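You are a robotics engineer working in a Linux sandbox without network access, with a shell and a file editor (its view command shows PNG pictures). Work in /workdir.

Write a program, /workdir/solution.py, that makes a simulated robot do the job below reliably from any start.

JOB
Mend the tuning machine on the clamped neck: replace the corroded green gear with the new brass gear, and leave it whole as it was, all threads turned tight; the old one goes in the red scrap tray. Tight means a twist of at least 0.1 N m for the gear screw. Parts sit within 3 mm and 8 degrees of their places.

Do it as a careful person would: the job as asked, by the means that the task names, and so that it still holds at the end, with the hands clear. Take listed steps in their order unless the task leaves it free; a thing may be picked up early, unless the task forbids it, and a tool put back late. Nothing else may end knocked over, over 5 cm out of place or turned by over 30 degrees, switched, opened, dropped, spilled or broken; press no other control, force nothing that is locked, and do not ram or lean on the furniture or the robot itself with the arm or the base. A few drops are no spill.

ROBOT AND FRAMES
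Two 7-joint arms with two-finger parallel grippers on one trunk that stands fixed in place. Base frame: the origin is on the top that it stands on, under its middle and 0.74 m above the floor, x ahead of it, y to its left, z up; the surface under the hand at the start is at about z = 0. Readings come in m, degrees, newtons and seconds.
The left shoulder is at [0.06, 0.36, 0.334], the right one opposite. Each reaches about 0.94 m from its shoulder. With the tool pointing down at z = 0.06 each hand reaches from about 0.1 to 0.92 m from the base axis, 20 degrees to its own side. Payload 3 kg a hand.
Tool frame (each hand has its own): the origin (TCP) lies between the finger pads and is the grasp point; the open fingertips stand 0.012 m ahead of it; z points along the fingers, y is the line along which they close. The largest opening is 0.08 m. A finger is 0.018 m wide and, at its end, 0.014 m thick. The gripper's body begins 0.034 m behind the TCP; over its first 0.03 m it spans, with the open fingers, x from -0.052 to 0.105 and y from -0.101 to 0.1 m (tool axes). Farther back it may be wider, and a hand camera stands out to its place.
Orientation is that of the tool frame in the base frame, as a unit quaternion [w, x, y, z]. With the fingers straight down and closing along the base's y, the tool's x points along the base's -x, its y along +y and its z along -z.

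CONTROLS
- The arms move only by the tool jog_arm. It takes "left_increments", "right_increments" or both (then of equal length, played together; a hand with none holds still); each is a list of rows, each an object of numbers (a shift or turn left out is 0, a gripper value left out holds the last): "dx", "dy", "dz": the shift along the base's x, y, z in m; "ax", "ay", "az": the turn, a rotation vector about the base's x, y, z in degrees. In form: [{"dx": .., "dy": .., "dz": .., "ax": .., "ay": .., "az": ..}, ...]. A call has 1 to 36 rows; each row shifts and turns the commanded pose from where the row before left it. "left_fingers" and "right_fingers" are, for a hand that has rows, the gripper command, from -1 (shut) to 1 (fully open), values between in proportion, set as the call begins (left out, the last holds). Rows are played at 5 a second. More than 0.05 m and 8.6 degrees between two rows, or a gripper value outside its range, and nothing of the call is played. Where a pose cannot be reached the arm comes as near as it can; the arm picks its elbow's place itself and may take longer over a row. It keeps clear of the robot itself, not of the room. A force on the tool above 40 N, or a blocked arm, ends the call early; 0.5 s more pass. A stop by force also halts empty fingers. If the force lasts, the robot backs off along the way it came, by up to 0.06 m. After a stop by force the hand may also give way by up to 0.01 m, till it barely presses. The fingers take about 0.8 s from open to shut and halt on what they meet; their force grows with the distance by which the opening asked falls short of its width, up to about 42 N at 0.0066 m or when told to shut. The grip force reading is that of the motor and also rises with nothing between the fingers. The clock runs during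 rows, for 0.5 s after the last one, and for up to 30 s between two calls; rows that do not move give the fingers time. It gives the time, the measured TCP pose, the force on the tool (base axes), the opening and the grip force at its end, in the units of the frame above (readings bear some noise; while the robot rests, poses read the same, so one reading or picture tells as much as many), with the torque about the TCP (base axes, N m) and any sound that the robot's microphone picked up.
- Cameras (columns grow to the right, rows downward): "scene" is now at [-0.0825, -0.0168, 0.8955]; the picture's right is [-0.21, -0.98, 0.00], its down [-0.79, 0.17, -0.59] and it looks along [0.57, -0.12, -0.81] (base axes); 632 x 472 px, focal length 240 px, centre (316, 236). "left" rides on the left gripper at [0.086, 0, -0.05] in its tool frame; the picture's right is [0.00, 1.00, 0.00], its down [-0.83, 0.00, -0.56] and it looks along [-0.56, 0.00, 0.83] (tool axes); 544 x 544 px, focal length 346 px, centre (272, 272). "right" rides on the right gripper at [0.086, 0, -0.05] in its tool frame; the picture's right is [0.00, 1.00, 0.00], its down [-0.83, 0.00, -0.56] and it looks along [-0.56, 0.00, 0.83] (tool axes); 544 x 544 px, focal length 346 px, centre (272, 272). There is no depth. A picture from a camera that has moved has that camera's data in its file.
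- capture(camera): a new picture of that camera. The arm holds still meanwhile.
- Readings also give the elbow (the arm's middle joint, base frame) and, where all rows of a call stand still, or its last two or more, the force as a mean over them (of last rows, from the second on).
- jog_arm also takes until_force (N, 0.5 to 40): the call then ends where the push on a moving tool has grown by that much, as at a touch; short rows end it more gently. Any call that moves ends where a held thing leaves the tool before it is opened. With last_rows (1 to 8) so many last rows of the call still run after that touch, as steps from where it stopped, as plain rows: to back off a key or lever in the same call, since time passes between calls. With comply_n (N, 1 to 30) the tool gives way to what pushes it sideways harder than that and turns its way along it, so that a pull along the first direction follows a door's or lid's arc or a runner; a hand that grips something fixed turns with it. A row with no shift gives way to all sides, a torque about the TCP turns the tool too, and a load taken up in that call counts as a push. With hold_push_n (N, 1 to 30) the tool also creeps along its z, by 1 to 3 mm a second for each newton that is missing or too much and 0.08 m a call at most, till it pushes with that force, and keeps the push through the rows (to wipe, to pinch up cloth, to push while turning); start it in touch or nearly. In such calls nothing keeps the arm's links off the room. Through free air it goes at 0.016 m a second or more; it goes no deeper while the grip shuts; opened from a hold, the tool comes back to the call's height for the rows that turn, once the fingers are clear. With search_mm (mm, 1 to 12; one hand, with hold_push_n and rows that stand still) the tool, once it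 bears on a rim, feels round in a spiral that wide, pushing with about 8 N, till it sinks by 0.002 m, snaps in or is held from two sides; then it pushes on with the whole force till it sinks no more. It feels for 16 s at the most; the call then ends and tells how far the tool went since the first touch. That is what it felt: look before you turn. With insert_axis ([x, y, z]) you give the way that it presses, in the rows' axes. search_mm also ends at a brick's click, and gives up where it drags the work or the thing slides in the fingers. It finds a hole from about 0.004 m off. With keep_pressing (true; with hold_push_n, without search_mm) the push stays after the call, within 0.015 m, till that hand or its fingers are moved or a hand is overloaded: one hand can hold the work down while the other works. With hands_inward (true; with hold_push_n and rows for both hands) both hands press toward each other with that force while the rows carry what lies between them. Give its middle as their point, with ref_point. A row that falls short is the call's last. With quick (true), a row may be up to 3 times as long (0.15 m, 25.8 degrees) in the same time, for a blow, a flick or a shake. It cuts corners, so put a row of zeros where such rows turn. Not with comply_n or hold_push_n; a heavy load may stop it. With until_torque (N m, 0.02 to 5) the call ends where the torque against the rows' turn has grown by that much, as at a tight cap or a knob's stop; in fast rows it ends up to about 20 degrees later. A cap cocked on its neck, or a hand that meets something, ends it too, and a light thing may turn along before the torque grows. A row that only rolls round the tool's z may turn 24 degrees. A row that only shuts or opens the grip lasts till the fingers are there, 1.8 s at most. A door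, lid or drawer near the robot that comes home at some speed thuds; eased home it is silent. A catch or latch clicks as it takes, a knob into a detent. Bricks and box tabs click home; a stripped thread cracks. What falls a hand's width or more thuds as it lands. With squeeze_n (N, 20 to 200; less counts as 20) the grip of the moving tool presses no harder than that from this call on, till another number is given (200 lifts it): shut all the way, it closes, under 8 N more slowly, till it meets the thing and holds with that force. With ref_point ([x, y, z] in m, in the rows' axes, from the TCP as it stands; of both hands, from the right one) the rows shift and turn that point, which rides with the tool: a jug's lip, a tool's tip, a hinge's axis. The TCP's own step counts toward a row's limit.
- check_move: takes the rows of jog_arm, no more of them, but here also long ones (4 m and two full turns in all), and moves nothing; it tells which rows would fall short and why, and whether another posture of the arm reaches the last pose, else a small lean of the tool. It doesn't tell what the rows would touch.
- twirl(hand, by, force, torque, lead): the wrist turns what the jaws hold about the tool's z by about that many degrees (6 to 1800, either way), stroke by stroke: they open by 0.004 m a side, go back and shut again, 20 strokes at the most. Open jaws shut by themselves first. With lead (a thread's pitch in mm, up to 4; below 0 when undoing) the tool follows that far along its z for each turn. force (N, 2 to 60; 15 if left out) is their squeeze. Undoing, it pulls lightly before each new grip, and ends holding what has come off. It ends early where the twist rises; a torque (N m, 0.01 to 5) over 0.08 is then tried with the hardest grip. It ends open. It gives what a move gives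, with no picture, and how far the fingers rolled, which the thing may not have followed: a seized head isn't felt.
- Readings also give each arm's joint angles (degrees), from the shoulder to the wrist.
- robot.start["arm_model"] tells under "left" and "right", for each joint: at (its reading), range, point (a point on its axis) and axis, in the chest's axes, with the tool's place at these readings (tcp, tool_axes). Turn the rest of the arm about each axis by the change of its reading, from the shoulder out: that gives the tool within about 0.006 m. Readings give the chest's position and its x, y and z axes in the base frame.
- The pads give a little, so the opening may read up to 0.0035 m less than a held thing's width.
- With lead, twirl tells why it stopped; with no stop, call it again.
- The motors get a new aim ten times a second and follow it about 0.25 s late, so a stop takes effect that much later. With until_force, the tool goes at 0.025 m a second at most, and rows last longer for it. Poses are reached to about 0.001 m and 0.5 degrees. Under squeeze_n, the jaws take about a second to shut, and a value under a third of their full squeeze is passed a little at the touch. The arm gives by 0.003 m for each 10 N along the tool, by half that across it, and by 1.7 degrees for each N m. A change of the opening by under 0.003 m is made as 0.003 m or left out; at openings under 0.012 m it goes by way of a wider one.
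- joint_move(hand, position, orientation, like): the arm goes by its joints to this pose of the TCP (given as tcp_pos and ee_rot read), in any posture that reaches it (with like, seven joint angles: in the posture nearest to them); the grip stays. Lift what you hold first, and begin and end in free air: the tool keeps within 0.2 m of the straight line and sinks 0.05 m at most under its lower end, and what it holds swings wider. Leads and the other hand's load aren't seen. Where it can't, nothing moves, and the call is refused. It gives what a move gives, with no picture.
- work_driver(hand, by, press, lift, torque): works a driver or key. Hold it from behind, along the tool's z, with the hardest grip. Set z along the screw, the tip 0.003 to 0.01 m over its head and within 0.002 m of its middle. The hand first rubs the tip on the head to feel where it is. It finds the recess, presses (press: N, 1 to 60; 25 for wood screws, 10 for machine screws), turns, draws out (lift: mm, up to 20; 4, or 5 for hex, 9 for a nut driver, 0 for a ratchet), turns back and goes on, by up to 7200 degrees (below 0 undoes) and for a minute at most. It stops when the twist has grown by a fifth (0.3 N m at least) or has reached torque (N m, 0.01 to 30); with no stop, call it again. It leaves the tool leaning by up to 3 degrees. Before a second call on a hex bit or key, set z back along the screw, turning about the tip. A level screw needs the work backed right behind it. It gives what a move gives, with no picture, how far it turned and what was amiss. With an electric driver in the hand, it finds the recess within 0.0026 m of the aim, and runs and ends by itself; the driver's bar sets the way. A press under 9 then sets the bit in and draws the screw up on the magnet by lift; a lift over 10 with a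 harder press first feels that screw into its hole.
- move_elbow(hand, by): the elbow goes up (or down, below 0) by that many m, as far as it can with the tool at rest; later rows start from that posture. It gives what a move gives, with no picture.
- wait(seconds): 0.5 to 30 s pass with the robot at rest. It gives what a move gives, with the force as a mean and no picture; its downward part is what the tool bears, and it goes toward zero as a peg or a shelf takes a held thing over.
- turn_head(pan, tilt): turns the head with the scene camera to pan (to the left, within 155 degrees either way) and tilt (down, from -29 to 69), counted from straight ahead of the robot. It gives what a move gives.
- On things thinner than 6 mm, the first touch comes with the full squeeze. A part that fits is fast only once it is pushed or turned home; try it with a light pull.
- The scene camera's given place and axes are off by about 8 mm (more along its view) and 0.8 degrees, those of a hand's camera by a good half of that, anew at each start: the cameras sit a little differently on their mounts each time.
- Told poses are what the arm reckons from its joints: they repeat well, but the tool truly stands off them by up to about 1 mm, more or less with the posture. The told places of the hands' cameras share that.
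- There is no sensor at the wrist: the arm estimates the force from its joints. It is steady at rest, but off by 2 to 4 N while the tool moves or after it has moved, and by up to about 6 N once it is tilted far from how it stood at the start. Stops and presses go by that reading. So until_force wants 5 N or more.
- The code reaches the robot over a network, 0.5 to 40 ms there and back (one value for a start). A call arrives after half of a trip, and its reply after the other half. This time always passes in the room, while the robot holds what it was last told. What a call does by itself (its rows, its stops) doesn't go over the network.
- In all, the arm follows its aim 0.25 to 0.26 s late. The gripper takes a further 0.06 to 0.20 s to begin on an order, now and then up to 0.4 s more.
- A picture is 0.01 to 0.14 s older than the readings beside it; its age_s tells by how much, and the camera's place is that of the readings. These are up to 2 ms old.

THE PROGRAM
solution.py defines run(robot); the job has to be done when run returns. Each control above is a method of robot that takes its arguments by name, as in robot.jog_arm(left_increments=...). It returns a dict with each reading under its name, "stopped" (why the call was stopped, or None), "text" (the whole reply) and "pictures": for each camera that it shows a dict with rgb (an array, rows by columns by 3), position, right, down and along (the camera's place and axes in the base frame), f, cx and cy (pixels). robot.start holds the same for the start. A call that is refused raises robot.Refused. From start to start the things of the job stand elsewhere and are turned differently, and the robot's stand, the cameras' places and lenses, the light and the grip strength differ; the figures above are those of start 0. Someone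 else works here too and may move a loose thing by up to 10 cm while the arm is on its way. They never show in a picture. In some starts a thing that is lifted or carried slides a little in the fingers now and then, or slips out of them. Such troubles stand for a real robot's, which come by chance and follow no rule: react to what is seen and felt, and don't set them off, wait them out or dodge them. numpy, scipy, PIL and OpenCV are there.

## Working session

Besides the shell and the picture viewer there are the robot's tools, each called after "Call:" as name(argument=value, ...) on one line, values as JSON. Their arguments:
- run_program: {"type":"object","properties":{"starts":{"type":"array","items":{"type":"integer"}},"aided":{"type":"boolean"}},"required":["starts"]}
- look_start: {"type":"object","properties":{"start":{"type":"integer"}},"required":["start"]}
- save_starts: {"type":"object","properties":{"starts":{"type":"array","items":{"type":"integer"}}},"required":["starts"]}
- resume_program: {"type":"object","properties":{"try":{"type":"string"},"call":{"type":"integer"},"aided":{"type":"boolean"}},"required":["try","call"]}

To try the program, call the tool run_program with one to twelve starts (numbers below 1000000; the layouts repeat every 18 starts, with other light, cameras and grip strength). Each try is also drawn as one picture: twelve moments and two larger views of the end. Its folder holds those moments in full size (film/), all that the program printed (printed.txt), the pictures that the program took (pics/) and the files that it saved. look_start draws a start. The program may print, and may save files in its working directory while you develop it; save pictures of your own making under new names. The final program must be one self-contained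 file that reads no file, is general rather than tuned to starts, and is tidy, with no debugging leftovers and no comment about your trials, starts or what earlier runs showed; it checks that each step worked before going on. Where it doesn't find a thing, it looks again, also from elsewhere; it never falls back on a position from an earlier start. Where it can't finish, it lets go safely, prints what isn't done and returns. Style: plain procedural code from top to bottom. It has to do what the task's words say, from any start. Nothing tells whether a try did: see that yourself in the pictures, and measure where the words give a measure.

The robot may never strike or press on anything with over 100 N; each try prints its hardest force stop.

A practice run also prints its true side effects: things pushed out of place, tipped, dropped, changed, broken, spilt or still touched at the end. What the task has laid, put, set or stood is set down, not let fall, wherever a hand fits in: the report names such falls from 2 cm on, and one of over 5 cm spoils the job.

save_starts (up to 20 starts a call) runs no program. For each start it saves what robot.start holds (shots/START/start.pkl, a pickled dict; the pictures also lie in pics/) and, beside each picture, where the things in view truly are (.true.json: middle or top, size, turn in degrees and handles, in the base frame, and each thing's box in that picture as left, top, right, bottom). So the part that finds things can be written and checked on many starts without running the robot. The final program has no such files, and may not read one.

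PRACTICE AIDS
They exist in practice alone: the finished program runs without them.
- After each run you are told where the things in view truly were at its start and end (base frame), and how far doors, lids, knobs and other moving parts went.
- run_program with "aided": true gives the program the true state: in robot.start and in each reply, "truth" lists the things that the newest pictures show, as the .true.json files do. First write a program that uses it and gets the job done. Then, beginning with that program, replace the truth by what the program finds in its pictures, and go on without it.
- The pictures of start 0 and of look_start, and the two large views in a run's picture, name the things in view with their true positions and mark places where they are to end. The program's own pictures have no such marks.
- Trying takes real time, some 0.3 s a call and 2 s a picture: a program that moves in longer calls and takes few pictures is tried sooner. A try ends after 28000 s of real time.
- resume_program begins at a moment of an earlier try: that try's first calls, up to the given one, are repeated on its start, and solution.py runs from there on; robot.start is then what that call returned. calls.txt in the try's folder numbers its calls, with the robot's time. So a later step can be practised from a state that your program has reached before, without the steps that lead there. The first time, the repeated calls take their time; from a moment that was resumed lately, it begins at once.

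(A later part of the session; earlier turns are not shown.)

```bash
cd /workdir && cat src/a_head.py src/b_move.py src/c_cam.py src/d_fit.py
```

```text
"""Replace the corroded green gear of a tuning machine with the new brass one.

The right hand does the work and its camera does the looking. Lengths are in
metres and angles in degrees. Places are in the room's frame, which is the base
frame as the calibrated camera sees it. A part's pose is a pair (place, axes);
the hand's is a place, a yaw and a tilt about the line along which it closes.
The machine's frame has its origin on the table under the green gear's post,
with y along the neck toward the head's end.
"""
from contextlib import suppress
from itertools import islice, product

import cv2
import numpy as np
from scipy.optimize import least_squares
from scipy.spatial.transform import Rotation

UP = np.array([0.0, 0.0, 1.0])
NONE = np.zeros(3)

# The hand, in its tool frame. A box is (x from, to, y from, to, z from, to).
FINGERTIP, FINGER_HALF_WIDTH, WIDE_OPEN = 0.012, 0.009, 0.08
CAMERA_PLACE = np.array([0.086, 0.0, -0.05])
CAMERA_LEAN = 34.25  # with the tool tilted by this much the camera looks straight down
YAW_RANGE = (-55, 195)  # well inside the wrist's limits
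HAND_BOXES = [(-0.027, 0.027, -0.105, 0.105, -0.05, -0.032), (-0.034, 0.034, -0.105, 0.105, -0.115, -0.045),
              (-0.054, -0.028, -0.018, 0.018, -0.086, -0.043), (0.03, 0.112, -0.02, 0.02, -0.092, -0.043),
              (-0.047, 0.047, -0.047, 0.047, -0.25, -0.11)]
SHOULDER, FOREARM_RADIUS = np.array([0.06, -0.36, 0.334]), 0.055

SAFE_HEIGHT = 0.35  # the hand clears everything on the table from here up
SURVEY_HEIGHT = 0.46  # the camera's, with the hand above the safe height
TRAVEL_MARGIN = 0.014  # leaves room for a part in the jaws
TILTS = (0, -12, 15, 30, 45)  # those tried where the hand is cramped
TOUCH = 6  # newtons
SCREW_OPENING, DRIVER_OPENING = 0.019, 0.046
TWIST, TWIST_READINGS = 0.22, 12  # N m, as a mean of so many noisy readings; about twice what is asked
SLOW_STROKES = 8  # without the driver, each of these draws the seated screw a little tighter
ATTEMPTS = 8
LEAST_SCORE = {"old gear": 0.3, "new gear": 0.3, "washer": 0.5, "driver": 0.4}  # a worse fit is not the part
STILL_THERE = 0.3  # the least score of a part that is seen again where it was

# The parts' sizes.
GEAR_RADIUS, GEAR_ROOT, GEAR_HOLE, GEAR_THICK, GEAR_TEETH = 0.014, 0.012, 0.0106, 0.008, 20
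WASHER_RADIUS, WASHER_THICK = 0.009, 0.004
HEAD_RADIUS, HEAD_THICK, SHANK_RADIUS, SHANK_LENGTH = 0.0055, 0.004, 0.003, 0.009
THREAD_LENGTH, THREAD_STROKES = 0.004, 7  # from the thread's mouth to the seat
TRAY_FLOOR, TRAY_RIM = 0.004, 0.022
HANDLE_RADIUS, DRIVER_LENGTH = 0.0125, 0.155  # the radius is to the flats of the six-sided handle
DRIVER_GRIP, DRIVER_CARRY = 0.129, 0.243  # from the tip up to where it is held, and the hand's height with it
HOLE_RADIUS, HOLE_BOTTOM, BLOCK_TOP = 0.0035, 0.004, 0.046  # the block in which the driver stands
SIZES = {"old gear": (GEAR_RADIUS, GEAR_THICK), "new gear": (GEAR_RADIUS, GEAR_THICK),
         "washer": (WASHER_RADIUS, WASHER_THICK), "driver": (HANDLE_RADIUS, DRIVER_LENGTH)}

# The headstock, in the machine's frame: its four posts, and the small screws that hold their plates.
MACHINE_UNDERSIDE, PLATE_TOP = 0.04, 0.062
GEAR_TOP = PLATE_TOP + GEAR_THICK
WASHER_TOP = GEAR_TOP + WASHER_THICK
HEAD_TOP = WASHER_TOP + HEAD_THICK
POSTS = np.array([[x, y, 0.0] for x in (0, 0.046) for y in (0, 0.070)])
PLATE_SCREWS = np.array([post + [x, y, 0.0629] for post in POSTS for x in (-0.015, 0.015) for y in (-0.0261, 0.0187)])
MACHINE_BOXES = [(-0.022, 0.068, -0.052, 0.113, MACHINE_UNDERSIDE, PLATE_TOP),  # the headstock
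                 (0, 0.046, -0.16, -0.05, 0.02, 0.066), (-0.018, 0.062, -0.142, -0.098, 0, 0.076),  # neck and clamp
                 *[(-0.016, 0.062, y - 0.022, y - 0.0135, PLATE_TOP, 0.071) for y in (0, 0.070)],  # the worms
                 *[(-0.04, 0.086, y - 0.02, y - 0.016, 0.064, 0.069) for y in (0, 0.070)]]  # their shafts
KEYS = np.array([[x, y - 0.018, 0.067] for x in (-0.055, 0.101) for y in (0, 0.070)])
KEY_RADIUS, KEY_THICK = 0.0155, 0.006

# Where parts are sought: x and y in the machine's frame, the camera's distance and the hand's tilt.
SEARCH_VIEWS = ((-0.15, 0, 0.25, CAMERA_LEAN), (-0.04, 0.02, 0.17, -10), (-0.01, 0.02, 0.25, CAMERA_LEAN),
                (-0.2, 0.1, 0.25, CAMERA_LEAN), (-0.2, -0.08, 0.25, CAMERA_LEAN), (-0.03, -0.07, 0.17, -10),
                (-0.03, 0.12, 0.17, 0), (-0.32, 0.03, 0.25, CAMERA_LEAN))
DRIVER_VIEWS = ((-0.28, -0.05), (-0.28, 0.15), (-0.1, 0.05))

HAND = {}  # the right hand's latest readings
ROOM = {}  # what has been measured of the room and of the camera


class Unfinished(Exception):
    """The job cannot be carried on."""


def unit(v):
    return np.asarray(v, float) / np.linalg.norm(v)


def turned(axis, degrees):
    return Rotation.from_euler(axis, degrees, degrees=True).as_matrix()


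def wrapped(angle, period):
    return (angle + period / 2) % period - period / 2


def at_height(place, z):
    return np.array([place[0], place[1], z])


def flat_distance(a, b):
    return np.linalg.norm((np.asarray(a) - b)[..., :2], axis=-1)


def heading(axes):
    return np.degrees(np.arctan2(axes[1, 0], axes[0, 0]))


def lean(axes):
    """The angle between a part's own axis and the upright."""
    return np.degrees(np.arccos(np.clip(axes[2, 2], -1, 1)))


def machine_to_room(points):
    return ROOM["origin"] + np.asarray(points) @ turned("z", ROOM["heading"]).T


def room_to_machine(points):
    return (np.asarray(points) - ROOM["origin"]) @ turned("z", ROOM["heading"])


# -------------------------------------------------------------- moving the hand

def hand_axes(yaw, tilt):
    return turned("yz", [tilt, yaw]) @ np.diag([-1.0, 1.0, -1.0])


def note(reply):
    """Keep a reply's readings; True if its call ran to the end."""
    axes = Rotation.from_quat(np.roll(reply["right_ee_rot"], -1)).as_matrix()
    middle = np.mean(YAW_RANGE)
    yaw = middle + wrapped(np.degrees(np.arctan2(-axes[0, 1], axes[1, 1])) - middle, 360)
    back = -turned("z", -yaw) @ axes[:, 2]
    HAND.update(place=np.array(reply["right_tcp_pos"]) + ROOM["offset"], axes=axes, yaw=yaw,
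                tilt=np.degrees(np.arctan2(back[0], back[2])), gap=reply["right_finger_gap"],
                twist=reply["right_wrist_torque"][2], stopped=reply.get("stopped"))
    return not HAND["stopped"]


def row(shift=NONE, turn=NONE):
    return dict(zip(("dx", "dy", "dz", "ax", "ay", "az"), map(float, np.r_[shift, turn])))


def jog(robot, rows, **options):
    return all(note(robot.jog_arm(right_increments=rows[k:k + 36], **options)) for k in range(0, len(rows), 36))


def grip(robot, gap):
    """Drive the jaws to this opening; a stop by force halts them, so they are told again."""
    return any(jog(robot, [row()] * 2, right_fingers=float(np.clip(gap / 0.04 - 1, -1, 1))) for _ in range(3))


def poses_between(start, goal, step):
    """Hand poses on the straight way from one to another, the first left out."""
    count = max(1, np.linalg.norm(goal[0] - start[0]) / step, np.hypot(goal[1] - start[1], goal[2] - start[2]) / 7.5)
    return [tuple(a + (b - a) * part for a, b in zip(start, goal))
            for part in np.linspace(0, 1, int(np.ceil(count)) + 1)[1:]]


def hand_pose():
    return HAND["place"], HAND["yaw"], HAND["tilt"]


def rows_through(poses):
    rows, place, axes = [], HAND["place"], HAND["axes"]
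    for goal, yaw, tilt in poses:
        rows.append(row(goal - place, Rotation.from_matrix(hand_axes(yaw, tilt) @ axes.T).as_rotvec(degrees=True)))
        place, axes = goal, hand_axes(yaw, tilt)
    return rows


def move(robot, pose, step=0.025, **options):
    """Go straight to a pose; True if the hand got there."""
    return (jog(robot, rows_through(poses_between(hand_pose(), pose, step)), **options)
            and np.linalg.norm(HAND["place"] - pose[0]) < 0.008)


def rows_along(shift, step):
    count = max(1, int(np.ceil(np.linalg.norm(shift) / step)))
    return [row(np.asarray(shift) / count)] * count


def slide(robot, shift, step=0.025, **options):
    """Shift the hand without turning it; True if nothing stopped it."""
    return jog(robot, rows_along(shift, step), **options)


def ease(robot, shift, slow=0.004):
    """Shift the hand, the last stretch slowly, till it touches something; True if it touched nothing."""
    last = unit(shift) * min(slow, np.linalg.norm(shift))
    return jog(robot, rows_along(shift - last, 0.003) + rows_along(last, 0.0007), until_force=TOUCH)


def in_reach(robot, pose):
    poses = poses_between(hand_pose(), pose, 0.05)
    reply = robot.check_move(right_increments=rows_through(poses[::-1][::1 + len(poses) // 30][::-1]))
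    return not any("fall short" in key for key in reply)


def park_left_hand(robot):
    """Up, and out to its own side."""
    place = np.array(robot.start["left_tcp_pos"])
    for goal in (at_height(place, max(place[2], SAFE_HEIGHT)), np.array([0.45, 0.38, SAFE_HEIGHT])):
        count = 1 + int(np.linalg.norm(goal - place) / 0.04)
        note(robot.jog_arm(left_increments=[row((goal - place) / count)] * count))
        place = goal


# ------------------------------------------------------------------ the camera

def make_view(picture):
    axes = Rotation.from_matrix(np.array([picture["right"], picture["down"], picture["along"]], float).T).as_matrix()
    return {"rgb": (picture["rgb"] * ROOM["white"]).astype(np.float32), "place": np.array(picture["position"], float),
            "axes": axes, "f": float(picture["f"]), "middle": np.array([picture["cx"], picture["cy"]], float) - 0.5,
            "tool": axes @ turned("xz", [-CAMERA_LEAN, 90]).T, "gap": HAND["gap"], "reading": HAND["place"] - ROOM["offset"]}


def take_view(robot):
    note(robot.wait(seconds=0.5))
    return make_view(robot.capture(camera="right")["pictures"]["right"])


def camera(view, mount=None):
    """Place and axes of a view, corrected by the mount: the camera's shift and turn on the hand, and the arm's sag."""
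    mount = ROOM["mount"] if mount is None else mount
    return (view["place"] + view["axes"] @ mount[:3] + mount[6] * UP,
            view["axes"] @ Rotation.from_rotvec(mount[3:6]).as_matrix())


def tool_place(view):
    """Where the hand was in this view; steadier than its reading."""
    return view["place"] + (ROOM["mount"][6] - ROOM["droop"]) * UP - view["tool"] @ CAMERA_PLACE


def project(view, points, mount=None):
    place, axes = camera(view, mount)
    local = (np.asarray(points) - place) @ axes
    return view["f"] * local[..., :2] / np.maximum(local[..., 2:], 1e-3) + view["middle"]


def rays(view, pixels):
    place, axes = camera(view)
    flat = (np.asarray(pixels, float) - view["middle"]) / view["f"]
    return place, np.concatenate([flat, np.ones_like(flat[..., :1])], -1) @ axes.T


def on_level(view, pixels, z):
    """Where the pixels' rays meet the level z."""
    place, way = rays(view, pixels)
    return place + way * (z - place[2]) / np.minimum(way[..., 2:], -1e-6)


def crossing(views, pixels):
    """The point nearest to one ray of each view, and by how many pixels it misses them."""
    left, right = np.zeros((3, 3)), np.zeros(3)
    for view, pixel in zip(views, pixels):
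        place, way = rays(view, pixel)
        across = np.eye(3) - np.outer(unit(way), unit(way))
        left, right = left + across, right + across @ place
    point = np.linalg.lstsq(left, right, rcond=None)[0]
    return point, max(np.linalg.norm(project(view, point) - pixel) for view, pixel in zip(views, pixels))


def level_grid(centre, reach, cell):
    steps = np.arange(-round(reach / cell), round(reach / cell) + 1) * cell
    x, y = np.meshgrid(steps, steps, indexing="ij")
    return np.dstack([x, y, np.zeros_like(x)]) + centre


def sample(image, pixels):
    """The image's values at a 2-D array of pixel positions; 0 outside it."""
    pixels = np.asarray(pixels, np.float32)
    return cv2.remap(np.asarray(image, np.float32), pixels[..., 0], pixels[..., 1], cv2.INTER_LINEAR)


def blurred(image, sigma):
    return cv2.GaussianBlur(image, (0, 0), sigma)


def disc(diameter):
    return cv2.getStructuringElement(cv2.MORPH_ELLIPSE, (diameter, diameter))


def corners(box):
    return np.array([[x, y, z] for x in box[0:2] for y in box[2:4] for z in box[4:6]])


def disc_points(middle, radius, thick):
    rings = np.vstack([circle(radius, 24), circle(radius / 2, 8)])
    return np.array([middle + [x, y, z] for x, y in rings for z in (-thick / 2, thick / 2)])


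def machine_bodies():
    return [corners(box) for box in MACHINE_BOXES] + [disc_points(key, KEY_RADIUS, KEY_THICK) for key in KEYS]


def finger_boxes(gap):
    boxes = []
    for half, thick, back, front in ((FINGER_HALF_WIDTH, 0.014, -0.006, FINGERTIP), (0.011, 0.027, -0.036, -0.006)):
        for side in (-1, 1):
            boxes.append((-half, half, *sorted((side * gap / 2, side * (gap / 2 + thick))), back, front))
    return boxes


def uncovered(view, bodies):
    """0 where the picture shows one of these convex bodies, each given by its points, and 1 elsewhere."""
    mask = np.ones(view["rgb"].shape[:2], np.uint8)
    for points in bodies:
        outline = np.clip(project(view, points), -1e4, 1e4)
        cv2.fillConvexPoly(mask, cv2.convexHull(np.round(outline).astype(np.int32)), 0)
    return cv2.erode(mask, disc(5), borderValue=0).astype(np.float32)


def unhidden(view, z=np.inf):
    """1 where the picture shows the level z, 0 where the fingers or the machine hide it."""
    low = z < MACHINE_UNDERSIDE
    if ("shown", low) not in view:
        bodies = [tool_place(view) + corners(box) @ view["tool"].T for box in finger_boxes(view["gap"])]
        view["shown", low] = uncovered(view, bodies + [machine_to_room(body) for body in machine_bodies() if low])
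    return view["shown", low]


def colour(view, name):
    """A mask of the picture's green, red or yellow places."""
    red, green, blue = np.moveaxis(blurred(view["rgb"], 0.8), 2, 0)

    def over(a, b):
        return (a - b) / (a + b + 20)

    if name == "green":
        return (over(green, red) > 0.065) & (over(green, blue) > 0.005)
    if name == "red":
        return (over(red, green) > 0.16) & (over(green, blue) < 0.3 * over(red, green))
    return (over(green, blue) > 0.12) & (over(red, green) > -0.03) & (over(red, green) < 0.7 * over(green, blue))


def blobs(mask, join, least):
    """The pixels of each patch of a mask, largest first; patches up to join pixels apart count as one."""
    mask = mask.astype(np.uint8)
    count, labels = cv2.connectedComponents(cv2.dilate(mask, disc(join)))
    sizes = np.bincount(labels[mask > 0], minlength=count)
    return [np.argwhere((labels == k) & (mask > 0))[:, ::-1].astype(np.float32)
            for k in np.argsort(-sizes) if sizes[k] >= least]


def outline_middle(pixels):
    moments = cv2.moments(cv2.convexHull(pixels))
    return np.array([moments["m10"], moments["m01"]]) / moments["m00"] if moments["m00"] else pixels.mean(0)


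# ------------------------------------------------- fitting parts to the pictures
# A shape is an array with a row for each point on the part's edges: its place, its direction,
# the normals of the two faces that meet there, and 1 where the edge shows only as a silhouette.

def ring_edges(outline, z, up):
    """The edges of a flat face with this outline (anticlockwise round the material), facing up (1) or down (-1)."""
    ahead = np.roll(outline, -1, 0)
    along = (ahead - outline) / np.linalg.norm(ahead - outline, axis=1)[:, None]
    zero = np.zeros(len(outline))
    return np.column_stack([(outline + ahead) / 2, zero + z, along, zero, along[:, 1], -along[:, 0], zero,
                            zero, zero, zero + up, zero])


def circle(radius, count):
    angles = np.arange(count) * 2 * np.pi / count
    return radius / np.cos(np.pi / count) * np.column_stack([np.cos(angles), np.sin(angles)])


def side_edges(radius, levels, count=24):
    """The lines along a cylinder's side, of which two at a time show as its silhouette."""
    faces = np.column_stack([circle(np.cos(np.pi / count), count), np.zeros(count)])
    return np.array([[*(radius * unit(a + b) + z * UP), *UP, *a, *b, 1]
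                     for a, b in zip(faces, np.roll(faces, -1, 0)) for z in levels])


def cylinder_edges(radius, bottom, top, count):
    return np.vstack([ring_edges(circle(radius, count), top, 1), ring_edges(circle(radius, count * 2 // 3), bottom, -1),
                      side_edges(radius, np.linspace(bottom, top, 4)[1:3])])


def gear_shape(with_teeth):
    """About the gear's middle, with the square hole along x and y."""
    tooth = ((-0.38, GEAR_ROOT), (-0.11, GEAR_RADIUS), (0.11, GEAR_RADIUS), (0.38, GEAR_ROOT))
    polar = np.array([((k + part) * 2 * np.pi / GEAR_TEETH, r) for k in range(GEAR_TEETH) for part, r in tooth])
    rim = polar[:, 1:] * np.column_stack([np.cos(polar[:, 0]), np.sin(polar[:, 0])])
    side = np.column_stack([np.linspace(-0.5, 0.5, 11)[:-1], np.full(10, 0.5)]) * GEAR_HOLE
    square = np.vstack([side @ turned("z", -90 * k)[:2, :2].T for k in range(4)])
    return np.vstack([ring_edges(rim if with_teeth else circle((GEAR_ROOT + GEAR_RADIUS) / 2, 48), GEAR_THICK / 2, 1),
                      ring_edges(square, GEAR_THICK / 2, 1)])


def handle_shape():
    """About the place where the driver is held, with one of the handle's flats facing x."""
    six = circle(HANDLE_RADIUS - 0.0002, 6) @ turned("z", 30)[:2, :2].T
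    outline = np.vstack([np.linspace(a, b, 6)[:-1] for a, b in zip(six, np.roll(six, -1, 0))])
    return np.vstack([ring_edges(circle(0.0101, 30), DRIVER_LENGTH - DRIVER_GRIP, 1), ring_edges(outline, 0.016, 1),
                      side_edges(0.0142, np.linspace(-0.029, 0.016, 12), 6),
                      side_edges(0.011, np.linspace(-0.056, -0.045, 4))])


# The washer and the screw's head lie about their middles; their upper edges are bevelled.
GEAR, BLURRED_GEAR = gear_shape(True), gear_shape(False)
WASHER = cylinder_edges(WASHER_RADIUS - 0.0002, -0.0015, 0.0012, 48)
HEAD = cylinder_edges(HEAD_RADIUS - 0.0002, -0.0015, 0.0013, 36)
SCREW = np.vstack([HEAD, side_edges(SHANK_RADIUS, -HEAD_THICK / 2 - np.linspace(0.001, 0.005, 6))])
COLLAR = ring_edges(circle(0.0123, 36), -0.0575, -1)
HANDLE, HOLE = np.vstack([handle_shape(), COLLAR]), ring_edges(circle(HOLE_RADIUS, 24)[::-1], 0, 1)
BLADE = np.vstack([COLLAR, ring_edges(circle(0.003, 24), 0.0075 - DRIVER_GRIP, -1),
                   side_edges(0.003, np.linspace(0.0085, 0.025, 7) - DRIVER_GRIP)])


def edge_image(view, blur):
    """For each pixel the colour gradients' products xx, xy and yy."""
    if ("edges", blur) not in view:
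        levels = blurred(np.log(view["rgb"] + 20), blur)
        x, y = (cv2.Sobel(levels, cv2.CV_32F, *order, scale=blur / 6.4) for order in ((1, 0), (0, 1)))
        view["edges", blur] = np.dstack([(x * x).mean(2), (x * y).mean(2), (y * y).mean(2)])
    return view["edges", blur]


def edge_scores(shape, views, places, axes, blur=0):
    """For each of many poses, how well the shape's visible edges lie on edges of the pictures (0 to about 1)."""
    def carried(columns):
        return shape[:, columns:columns + 3] @ np.swapaxes(axes, -1, -2)

    points = places[:, None] + carried(0)
    along, one, other = carried(3), carried(6), carried(9)
    total, count = 0, 0
    for view in views:
        sight = camera(view)[0] - points
        first, second = (sight * one).sum(-1) > 0, (sight * other).sum(-1) > 0
        visible = np.where(shape[:, 12] > 0, first != second, first | second)
        pixels, distance = project(view, points), np.linalg.norm(sight[0, 0])
        way = project(view, points + 1e-4 * along) - pixels
        x, y = np.moveaxis(way / (np.linalg.norm(way, axis=-1, keepdims=True) + 1e-9), -1, 0)
        image = edge_image(view, max(0.8, round(2 * blur * view["f"] / distance) / 2))
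        xx, xy, yy = np.moveaxis(sample(image, pixels), -1, 0)
        lengthwise = np.maximum(xx * x * x + 2 * xy * x * y + yy * y * y, 0)
        contrast = np.sqrt(np.maximum(xx + yy - lengthwise, 0)) - np.sqrt(lengthwise)
        shown = sample(unhidden(view, places[0, 2]), pixels)
        if np.ptp(shape[:, 2]) < WASHER_THICK:  # seen edge-on, a flat part would fit any straight line
            shown *= np.clip((sight[:, :1] @ axes[:, :, 2:])[:, 0] / distance / 0.25 - 1, 0, 1)
        total = total + (visible * shown * contrast / (np.abs(contrast) + 0.04)).sum(1)
        count = count + (visible * (0.3 + 0.7 * shown)).sum(1)
    return total / (count + 1e-9)


def fit_shape(shape, views, pose, shift, turn, blur=0):
    """The best pose within these shifts along and turns about the pose's own axes, and its score."""
    def poses(moves):
        moves = moves * np.r_[shift, np.radians(turn)]
        return pose[0] + moves[:, :3] @ pose[1].T, pose[1] @ Rotation.from_rotvec(moves[:, 3:]).as_matrix()

    random = np.random.default_rng(0)
    moves = np.vstack([np.zeros(6), random.uniform(-1, 1, (700, 6))])
    for kept in (40, 30, 24, 20, 16, 12, 12, 10, 8, 8, 1):  # the best are kept and bred with each other
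        scores = edge_scores(shape, views, *poses(moves), blur)
        best = moves[np.argsort(-scores)[:kept]]
        a, b, c = best[random.integers(kept, size=(3, 130))]
        moves = np.vstack([best, np.clip(a + 0.6 * (b - c) + random.normal(0, 0.02, a.shape), -1, 1)])
    places, axes = poses(best)
    return (places[0], axes[0]), scores.max()


def fit_part(name, views, pose, shift, turn):
    """Like fit_shape, first in blurred pictures and then in sharp ones."""
    rough, sharp = (WASHER, WASHER) if name == "washer" else (BLURRED_GEAR, GEAR)
    pose, _ = fit_shape(rough, views, pose, shift, turn, blur=0.001)
    return fit_shape(sharp, views, pose, np.minimum(shift, 0.002), np.minimum(turn, 7))
```

```bash
cd /workdir && cat src/e_find.py src/f_room.py src/g_parts.py
```

```text
# ------------------------------------------------------ measuring the headstock

def green_rings(view):
    """The pixel at the middle of each green patch that has the size of a gear on its post."""
    found = []
    for pixels in blobs(colour(view, "green"), 7, 25):
        flat = on_level(view, pixels, GEAR_TOP)[:, :2].astype(np.float32)
        width, length = sorted(cv2.minAreaRect(flat * 1000)[1])
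        if 12 < width and 18 < length < 45:
            found.append(outline_middle(pixels))
    return found


def plate_screws_seen(view, reach, swing=0, scales=(1,)):
    """Numbers and pixels of the plate screws, sought as a pattern of dark dots within reach of where it is expected."""
    cell = 0.00025
    grid = level_grid(machine_to_room(PLATE_SCREWS.mean(0)), 0.08 + 0.0022 * swing, cell)
    pixels = project(view, grid)
    levels = blurred(np.log(sample(view["rgb"].mean(2), pixels) + 15), 1.0)
    dark = cv2.morphologyEx(levels, cv2.MORPH_BLACKHAT, disc(17))
    dots = (blurred(dark, 2.5) - blurred(dark, 7)) * sample(unhidden(view), pixels)
    votes, n, best = np.clip(cv2.dilate(dots, disc(3)), 0, 0.08), round(reach / cell), (-1, None)
    for yaw, scale in product(range(-swing, swing + 1), scales):
        pattern = machine_to_room(scale * PLATE_SCREWS @ turned("z", yaw).T)
        cells = np.round((pattern - grid[0, 0])[:, :2] / cell).astype(int)
        total = blurred(sum(votes[i - n:i + n + 1, j - n:j + n + 1] for i, j in cells), 1.5)
        if total.max() > best[0]:
            best = total.max(), cells + np.unravel_index(total.argmax(), total.shape) - n
    numbers, found = [], []
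    for number, (i, j) in enumerate(best[1]):
        near = dots[i - 5:i + 6, j - 5:j + 6]
        a, b = np.unravel_index(near.argmax(), near.shape)
        if near[a, b] > 0.03 and 0 < a < 10 and 0 < b < 10:
            fine = [(after - before) / (2 * (2 * peak - before - after) + 1e-9)
                    for before, peak, after in (near[a - 1:a + 2, b], near[a, b - 1:b + 2])]
            numbers.append(number)
            found.append(project(view, grid[i + a - 5, j + b - 5] + np.r_[fine, 0] * cell))
    return numbers, np.reshape(found, (-1, 2))


def calibrate(views):
    """Fit the machine's frame and the camera's mount to close views; True if they agree."""
    ring_middle = (GEAR_TOP - GEAR_THICK / 4) * UP
    rings = []
    for view in views:
        expected = project(view, ROOM["origin"] + ring_middle)
        near = [pixel for pixel in green_rings(view) if np.linalg.norm(pixel - expected) < 100]
        rings += [(view, near[0])] if near else []
    if len(rings) < 4:
        return False

    def ring_misses(x):
        mount = np.r_[x[:3], NONE, 0]
        misses = [project(view, np.r_[x[3:], 0] + ring_middle, mount) - pixel for view, pixel in rings]
        return np.concatenate(misses + [x[:3] / 0.004])

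    rough = least_squares(ring_misses, np.r_[NONE, ROOM["origin"][:2]], loss="soft_l1", f_scale=2, x_scale=1e-3).x
    ROOM.update(mount=np.r_[rough[:3], NONE, 0], origin=np.r_[rough[3:], 0], heading=0.0)

    def screw_misses(x, seen):
        screws = np.r_[x[7:9], 0] + PLATE_SCREWS @ turned("z", np.degrees(x[9])).T
        return np.concatenate([(project(view, screws[numbers], x[:7]) - pixels).ravel()
                               for view, (numbers, pixels) in zip(views, seen)] + [x[3:6] / 0.02])

    for reach, swing, stretch in ((0.006, 20, 12), (0.003, 1, 2), (0.0015, 0, 0)):
        scales = 1 + 0.0125 * np.arange(-stretch, stretch + 1)
        seen = [plate_screws_seen(view, reach, swing, scales) for view in views]
        start = np.r_[ROOM["mount"], ROOM["origin"][:2], np.radians(ROOM["heading"])]
        start = least_squares(screw_misses, start, args=(seen,), loss="soft_l1", x_scale=1e-3).x
        fit = least_squares(screw_misses, start, args=(seen,), loss="cauchy", f_scale=0.7, x_scale=1e-3)
        ROOM.update(mount=fit.x[:7], origin=np.r_[fit.x[7:9], 0], heading=np.degrees(fit.x[9]))
    ROOM["offset"] = np.mean([tool_place(view) - view["reading"] for view in views], 0)
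    agreeing = np.linalg.norm(fit.fun[:-3].reshape(-1, 2), axis=1) < 1.5
    return agreeing.sum() >= 6 * len(views) and agreeing.mean() > 0.65


def post_seen(view):
    """The post's place on the table as this very view shows it, which cancels the arm's error in this posture."""
    numbers, pixels = plate_screws_seen(view, 0.0015)
    if len(numbers) < 4:
        return ROOM["origin"]
    screws = machine_to_room(PLATE_SCREWS[numbers])
    return ROOM["origin"] + least_squares(lambda x: np.r_[(project(view, screws + x) - pixels).ravel(), x / 0.001],
                                          NONE, loss="cauchy", f_scale=0.7, x_scale=1e-3).x


# ------------------------------------------------------- keeping clear of things
# An obstacle is an array of small balls, a row for each: its middle and its radius.

def as_balls(points, radius):
    return np.column_stack([points, np.full(len(points), radius)])


def all_obstacles():
    return np.vstack([np.zeros((0, 4)), *ROOM["obstacles"].values()])


def box_points(box):
    """Points on a box's faces."""
    steps = [np.linspace(low, high, 2 + int((high - low) / 0.005)) for low, high in zip(box[::2], box[1::2])]
    points = np.stack(np.meshgrid(*steps), -1).reshape(-1, 3)
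    return points[(np.isclose(points, box[::2]) | np.isclose(points, box[1::2])).any(1)]


def machine_points():
    points = [box_points(box) for box in MACHINE_BOXES] + [disc_points(key, KEY_RADIUS, KEY_THICK) for key in KEYS]
    for post in POSTS[1:]:
        for radius, thick, top in ((GEAR_RADIUS, GEAR_THICK, GEAR_TOP), (WASHER_RADIUS, WASHER_THICK, WASHER_TOP),
                                   (HEAD_RADIUS, HEAD_THICK, HEAD_TOP)):
            points.append(disc_points(post + (top - thick / 2) * UP, radius, thick))
    return machine_to_room(np.vstack(points + [disc_points((PLATE_TOP + GEAR_THICK / 2) * UP, 0.005, GEAR_THICK)]))


def stereo_points(views):
    """Points on whatever shows a pattern in the first view, by trying each height against the other views."""
    details = []
    for view in views:
        levels = np.log(view["rgb"].mean(2) + 20)
        details.append(np.dstack([blurred(levels, 1.2) - blurred(levels, 4), unhidden(view)]))
    pixels = np.dstack(np.meshgrid(*[np.arange(0, count, 2) for count in views[0]["rgb"].shape[1::-1]]))
    own, shown = np.moveaxis(sample(details[0], pixels), -1, 0)
    top = camera(views[0])[0][2]
    heights = top - 1 / np.linspace(1 / (top + 0.01), 1 / (top - 0.3), 90)
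    scores = np.ones((len(heights), *own.shape), np.float32)
    for k, z in enumerate(heights):
        for view, detail in zip(views[1:], details[1:]):
            other, also_shown = np.moveaxis(sample(detail, project(view, on_level(views[0], pixels, z))), -1, 0)
            alike = 2 * blurred(own * other, 3) / (blurred(own * own + other * other, 3) + 1e-4)
            scores[k] = np.minimum(scores[k], alike * shown * also_shown)
    best, level = scores.max(0), scores.argmax(0)
    rival = (scores * (np.abs(np.arange(len(heights))[:, None, None] - level) > 4)).max(0)
    sure = (best > 0.75) & (rival < best - 0.15) & (np.abs(own) > 0.02)
    return on_level(views[0], pixels[sure], heights[level[sure], None])


def map_obstacles(view_sets):
    """The machine from its known shape, and all other tall things from the pictures."""
    points = np.vstack([stereo_points(views) for views in view_sets])
    x, y, z = room_to_machine(points).T
    points = points[(z > 0.035) & ~((x > -0.1) & (y > -0.16) & (z < 0.1))]
    cells, counts = np.unique(np.round(points / 0.008), axis=0, return_counts=True)
    ROOM["obstacles"].update(machine=as_balls(machine_points(), 0.001), tall=as_balls(cells[counts >= 3] * 0.008, 0.007))


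def forearm_points(place, axes):
    """Points inside the wrist and the forearm, which leave the hand's axis toward the elbow."""
    top = place - 0.21 * axes[:, 2]
    elbow = SHOULDER + 0.3 * UP + 0.3 * (top - SHOULDER) * [1, 1, 0]
    side = unit(np.cross(axes[:, 2], elbow - top))
    wrist = top + 0.088 * np.cross(side, axes[:, 2])
    return np.array([wrist + along * unit(elbow - wrist) + aside * side for along in (0, 0.07, 0.14)
                     for aside in (-0.06, 0, 0.06)])


def clearance(pose, gap, floor=0.0):
    """The least room round the hand in this pose, up to 0.02. The fingers alone may come near the level floor."""
    place, axes, enough = pose[0], hand_axes(*pose[1:]), 0.02
    balls, arm = all_obstacles(), forearm_points(place, axes)
    boxes = np.array(HAND_BOXES + finger_boxes(gap))
    low, high = boxes[:, None, ::2], boxes[:, None, 1::2]
    local = (balls[:, :3] - place) @ axes
    near = (balls[:, 2] > floor) & ((local > low.min(0) - 2 * enough) & (local < high.max(0) + 2 * enough)).all(1)
    to_hand = np.linalg.norm(np.maximum(np.maximum(low - local[near], local[near] - high), 0), axis=-1) - balls[near, 3]
    tall = balls[balls[:, 2] > arm[:, 2].min() - FOREARM_RADIUS - 2 * enough]
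    to_arm = np.linalg.norm(arm[:, None] - tall[:, :3], axis=-1) - FOREARM_RADIUS - tall[:, 3]
    body = boxes[:len(HAND_BOXES)].reshape(-1, 3, 2)
    to_floor = place[2] + (body * axes[2, :, None]).min(2).sum(1).min() - floor - 0.002
    return min(to_hand.min(initial=enough), to_arm.min(initial=enough), to_floor)


def travel(robot, goal):
    """Go to a pose in free air: up, across at the lowest level that is clear, and down."""
    def lifted(pose):
        return (at_height(pose[0], max(level, pose[0][2])), *pose[1:])

    start = hand_pose()
    for level in np.arange(min(start[0][2], goal[0][2]), SAFE_HEIGHT + 0.01, 0.01).tolist() or [SAFE_HEIGHT]:
        if all(clearance(pose, HAND["gap"]) > TRAVEL_MARGIN
               for pose in [lifted(start)] + poses_between(lifted(start), lifted(goal), 0.012)):
            break
    return ((level <= start[0][2] or move(robot, lifted(start))) and move(robot, lifted(goal))
            and (level <= goal[0][2] or move(robot, goal, 0.005, until_force=10)))


def rise(robot):
    move(robot, (at_height(HAND["place"], max(HAND["place"][2], SAFE_HEIGHT)), HAND["yaw"], HAND["tilt"]))


def look(robot, target, distance, yaw=0, tilt=CAMERA_LEAN):
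    """A view of the target from this distance, or from farther back where the hand needs the room."""
    axes = hand_axes(yaw, tilt)
    for distance in np.arange(distance, distance + 0.3, 0.01):
        pose = (target - axes @ (CAMERA_PLACE + distance * turned("y", -CAMERA_LEAN)[:, 2]), yaw, tilt)
        if clearance(pose, HAND["gap"]) > TRAVEL_MARGIN:
            break
    travel(robot, pose)
    return take_view(robot)


def way_in(pose, gap, floor):
    """A place from which the hand can come straight to this pose, itself open to above; None if there is none."""
    back = -hand_axes(*pose[1:])[:, 2]
    sideways = turned("z", pose[1])[:, 0] * np.copysign(1, pose[2] or -1)
    for way in (0.035 * UP, 0.045 * back, 0.045 * sideways + 0.012 * UP):
        path = [way * part for part in np.linspace(0, 1, 8)] + [way + z * UP for z in np.arange(0.01, 0.15, 0.01)]
        if all(clearance((pose[0] + shift, *pose[1:]), gap, floor) >= 0 for shift in path):
            return pose[0] + way
    return None


# --------------------------------------------------------- surveying the work place

def find_green_gears(robot):
    """Yield each place where something like the green gear is seen from high over the table."""
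    for x, y in ((0.5, -0.14), (0.5, 0.08), (0.5, -0.36), (0.68, -0.14), (0.32, -0.14)):
        view = look(robot, np.array([x, y, 0]), SURVEY_HEIGHT)
        grey = np.median(view["rgb"][60:360, 150:400].reshape(-1, 3), 0)
        ROOM["white"] = ROOM["white"] * grey.mean() / grey
        view["rgb"] *= grey.mean() / grey
        for pixel in sorted(green_rings(view), key=lambda pixel: np.linalg.norm(pixel - view["middle"])):
            yield on_level(view, pixel, GEAR_TOP)


def stereo_views(robot, middle):
    return [look(robot, ROOM["origin"] + middle + shift, SURVEY_HEIGHT) for shift in (NONE, [0, -0.04, 0], [-0.04, 0, 0])]


def stands_on_post(views):
    """Whether these views agree on a green ring at the height of a gear on its post."""
    nearest = []
    for view in views:
        expected = project(view, ROOM["origin"] + GEAR_TOP * UP)
        nearest += sorted(green_rings(view), key=lambda pixel: np.linalg.norm(pixel - expected))[:1]
    if len(nearest) < len(views):
        return False
    place, miss = crossing(views, nearest)
    return miss < 4 and abs(place[2] - GEAR_TOP) < 0.04 and flat_distance(place, ROOM["origin"]) < 0.03


def survey(robot):
    """Find the machine, map what stands round it and calibrate the camera on it."""
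    park_left_hand(robot)
    grip(robot, WIDE_OPEN)
    rise(robot)
    for place in find_green_gears(robot):
        ROOM.update(origin=at_height(place, 0), heading=0.0, mount=np.zeros(7))
        near = stereo_views(robot, [-0.06, -0.11, 0])
        if not stands_on_post(near):
            continue
        far = stereo_views(robot, [-0.26, -0.14, 0])
        map_obstacles([near, far])
        top = ROOM["origin"] + GEAR_TOP * UP
        views = [look(robot, top, distance, yaw, tilt) for distance, yaw, tilt in
                 ((0.15, 0, CAMERA_LEAN), (0.16, -30, 0), (0.2, 20, 0), (0.16, 60, 0), (0.15, 90, CAMERA_LEAN),
                  (0.16, 110, 0), (0.2, 150, 0), (0.16, 185, 0))]
        if calibrate(views):
            map_obstacles([near, far])
            return
        rise(robot)
    raise Unfinished("no green gear was found on a headstock")


# ------------------------------------------------------------ finding the parts

def round_spots(view, radius, z):
    """The places on a level where the picture best shows a circle of this radius, with their scores."""
    cell = 0.0007
    grid = level_grid(on_level(view, view["middle"], z), 0.2, cell)
    pixels = project(view, grid)
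    levels = blurred(np.log(sample(view["rgb"], pixels) + 20), 1.4)
    x, y = (cv2.Sobel(levels, cv2.CV_32F, *order, scale=1 / 8) for order in ((0, 1), (1, 0)))
    weight = cv2.erode(sample(unhidden(view, z), pixels), disc(7)) / ((x * x + y * y).mean(2) + 0.02 ** 2)
    offsets = level_grid(NONE, radius + 2 * cell, cell)
    ring = np.exp(-((np.linalg.norm(offsets, axis=2) - radius) / cell) ** 2)
    doubled = 2 * np.arctan2(offsets[..., 1], offsets[..., 0])
    scores = (cv2.filter2D((x * x - y * y).mean(2) * weight, -1, ring * np.cos(doubled))
              + cv2.filter2D((2 * x * y).mean(2) * weight, -1, ring * np.sin(doubled))) / ring.sum()
    peaks = (scores == cv2.dilate(scores, disc(15))) & (scores > 0.2)
    return list(zip(scores[peaks], grid[peaks]))


def greenness(views, place):
    """The green share of the upper face of a gear at this place."""
    face = place + np.column_stack([circle(0.0105, 24), np.full(24, GEAR_THICK / 2)])
    return max(sample(colour(view, "green"), project(view, face[None])).mean() for view in views)


def part_of_machine(place):
    """Whether a round thing at this place is a key, or belongs to one of the other posts."""
    local = room_to_machine(place)
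    return place[2] > MACHINE_UNDERSIDE and (flat_distance(POSTS[1:], local).min() < 0.005
                                             or flat_distance(KEYS, local).min() < 0.012)


def floor_under(place):
    return PLATE_TOP if place[2] > PLATE_TOP - 0.005 else TRAY_FLOOR if depth_in_tray(place) > 0 else 0


def resting_pose(name, views, place):
    """The pose of a part that lies near this place, level or leaning, and its score."""
    radius, thick = SIZES[name]
    spin = 0 if name == "washer" else 45
    pose, score = fit_part(name, views, (place, np.eye(3)), (0.002, 0.002, 0.009), (0, 0, spin))
    leaning, leaning_score = fit_part(name, views, pose, (0.002, 0.002, 0.005), (35, 35, spin / 2))
    lowest = leaning[0][2] - thick / 2 * leaning[1][2, 2] - radius * np.sin(np.radians(lean(leaning[1])))
    if leaning_score > score + 0.06 and lean(leaning[1]) > 8 and -0.002 < lowest - floor_under(leaning[0]) < 0.012:
        return leaning, leaning_score
    bottom = pose[0][2] - thick / 2
    level = GEAR_TOP if abs(bottom - GEAR_TOP) < 0.003 else floor_under(pose[0])
    if level == PLATE_TOP and bottom > level + 0.003:  # on some other part of the machine
        return pose, score
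    return fit_part(name, views, (at_height(pose[0], level + thick / 2), pose[1]), (0.002, 0.002, 0), (0, 0, spin / 10))


def likely_places(name, views):
    """Places on the table and on the headstock where the views show a round thing of the part's size, the best first."""
    radius, thick = SIZES[name]
    ring = ring_edges(circle(radius - 0.0007, 40), thick / 2, 1)
    found = []
    for view in views:
        for level in (0.002 + thick, PLATE_TOP + 0.004 + thick):
            for _, spot in sorted(round_spots(view, radius - 0.0007, level), key=lambda spot: -spot[0])[:12]:
                tops = on_level(view, project(view, spot), level + np.linspace(-0.008, 0.016, 25)[:, None])
                scores = edge_scores(ring, views, tops - thick / 2 * UP, np.tile(np.eye(3), (len(tops), 1, 1)), blur=0.001)
                found.append((-scores.max(), *(tops[scores.argmax()] - thick / 2 * UP)))
    return np.reshape(sorted(found), (-1, 4))[:, 1:]


def part_in_views(name, views, first, least):
    """The part's pose, or None if nothing in these views fits it with the least score. The places first are tried first."""
    tried, best = [], (None, least)
    for place in [*first, *likely_places(name, views)]:
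        if (part_of_machine(place) or any(np.linalg.norm(place - other) < 0.005 for other in tried)
                or name != "washer" and (greenness(views, place) > 0.3) != (name == "old gear")):
            continue
        tried.append(place)
        pose, score = resting_pose(name, views, place)
        if score > best[1] and not part_of_machine(pose[0]):
            best = pose, score
        if len(tried) == 7 or best[1] > LEAST_SCORE[name] + 0.1:
            break
    return best[0]


def keep_part(name, pose):
    radius, thick = SIZES[name]
    ROOM["places"][name] = pose[0]
    ROOM["obstacles"][name] = as_balls(np.vstack([disc_points(pose[0], radius, thick), pose[0] + 0.011 * UP]), 0.001)


def glimpses(robot, name):
    """Yield places where the part may be: where it was last, then what wider views suggest."""
    if name in ROOM["places"]:
        yield ROOM["places"][name]
    for x, y, distance, tilt in SEARCH_VIEWS:
        target = machine_to_room([x, y, 0])
        sides = sorted((-0.03, 0.03), key=lambda side: abs(target[1] + side - HAND["place"][1]))
        views = [look(robot, target + [0, side, 0], distance, 0, tilt) for side in sides]
        pose = part_in_views(name, views, [], 0.85 * LEAST_SCORE[name])
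        if pose is not None:
            yield pose[0]


def locate(robot, name):
    """The part's pose, and the close views that show it."""
    grip(robot, WIDE_OPEN)
    for place in glimpses(robot, name):
        for _ in range(3):
            views = [look(robot, place + [0, side, 0], 0.16, 0, tilt)
                     for side, tilt in ((0.03, CAMERA_LEAN), (-0.03, CAMERA_LEAN), (0, 0))]
            pose = part_in_views(name, views, [place], LEAST_SCORE[name])
            if pose is None:
                break
            if flat_distance(pose[0], place) < 0.025:
                keep_part(name, pose)
                return pose, views
            place = pose[0]
    raise Unfinished(f"the {name} is nowhere to be seen")


def screw_in_washer(views, washer):
    """The pose of the screw's head over this washer, and its score."""
    standing = (washer[0] + (SHANK_LENGTH - 0.001) * washer[1][:, 2], washer[1])
    return fit_shape(SCREW, views, standing, (0.002, 0.002, 0.003), (10, 10, 0))


def tray_in_view(view):
    """Keep the tray's middle, axes and half sizes if this view shows it whole enough."""
    for pixels in blobs(colour(view, "red"), 9, 500)[:3]:
        middle, size, angle = cv2.minAreaRect(on_level(view, pixels, TRAY_RIM - 0.002)[:, :2].astype(np.float32) * 1000)
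        if 70 < min(size) < 92 and 90 < max(size) < 114:
            middle, axes, (x, y) = np.r_[middle, 0] / 1000, turned("z", angle), np.array(size) / 2000 - 0.002
            walls = box_points((-x, x, -y, y, 0, TRAY_RIM - 0.002))
            walls = walls[np.isclose(np.abs(walls[:, :2]), (x, y)).any(1)]
            ROOM["tray"] = middle, axes, np.array([x, y])
            ROOM["obstacles"]["tray"] = as_balls(middle + walls @ axes.T, 0.004)
            return True
    return False


def find_tray(robot):
    """Look down on the work place; the view also tells where the table is."""
    grip(robot, WIDE_OPEN)
    for x, y in ((-0.15, 0), (-0.08, 0.05), (-0.25, 0.05), (-0.15, -0.1), (-0.15, 0.15)):
        view = look(robot, machine_to_room([x, y, 0]), 0.32)
        if tray_in_view(view):
            return view
    raise Unfinished("the red tray is nowhere to be seen")


def depth_in_tray(place):
    """How far inside the tray's walls a place lies; below 0 outside."""
    middle, axes, half = ROOM["tray"]
    return (half - np.abs((place - middle) @ axes)[..., :2]).min(-1)


def free_spots(view):
    """Places on the open table where the upright hand has room, the nearest to the post first."""
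    spots = level_grid(machine_to_room([-0.17, 0, 0]), 0.16, 0.02).reshape(-1, 3)
    around = spots[:, None] + np.column_stack([circle(0.06, 12), np.zeros(12)])
    grey = blurred(view["rgb"].mean(2), 2)
    spots = spots[sample(grey, project(view, around)).min(1) > 0.4 * np.median(grey[60:360, 150:400])]
    balls = all_obstacles()[:, :3]
    costs = []
    for spot in spots[depth_in_tray(spots) < 0]:
        room = flat_distance(balls, spot).min()
        if room > 0.025 and clearance((spot + FINGERTIP * UP, ROOM["heading"], 0), 0.04) > 0.008:
            costs.append((flat_distance(spot, ROOM["origin"]) + 3 * max(0.06 - room, 0), *spot))
    return np.reshape(sorted(costs), (-1, 4))[:, 1:]
```

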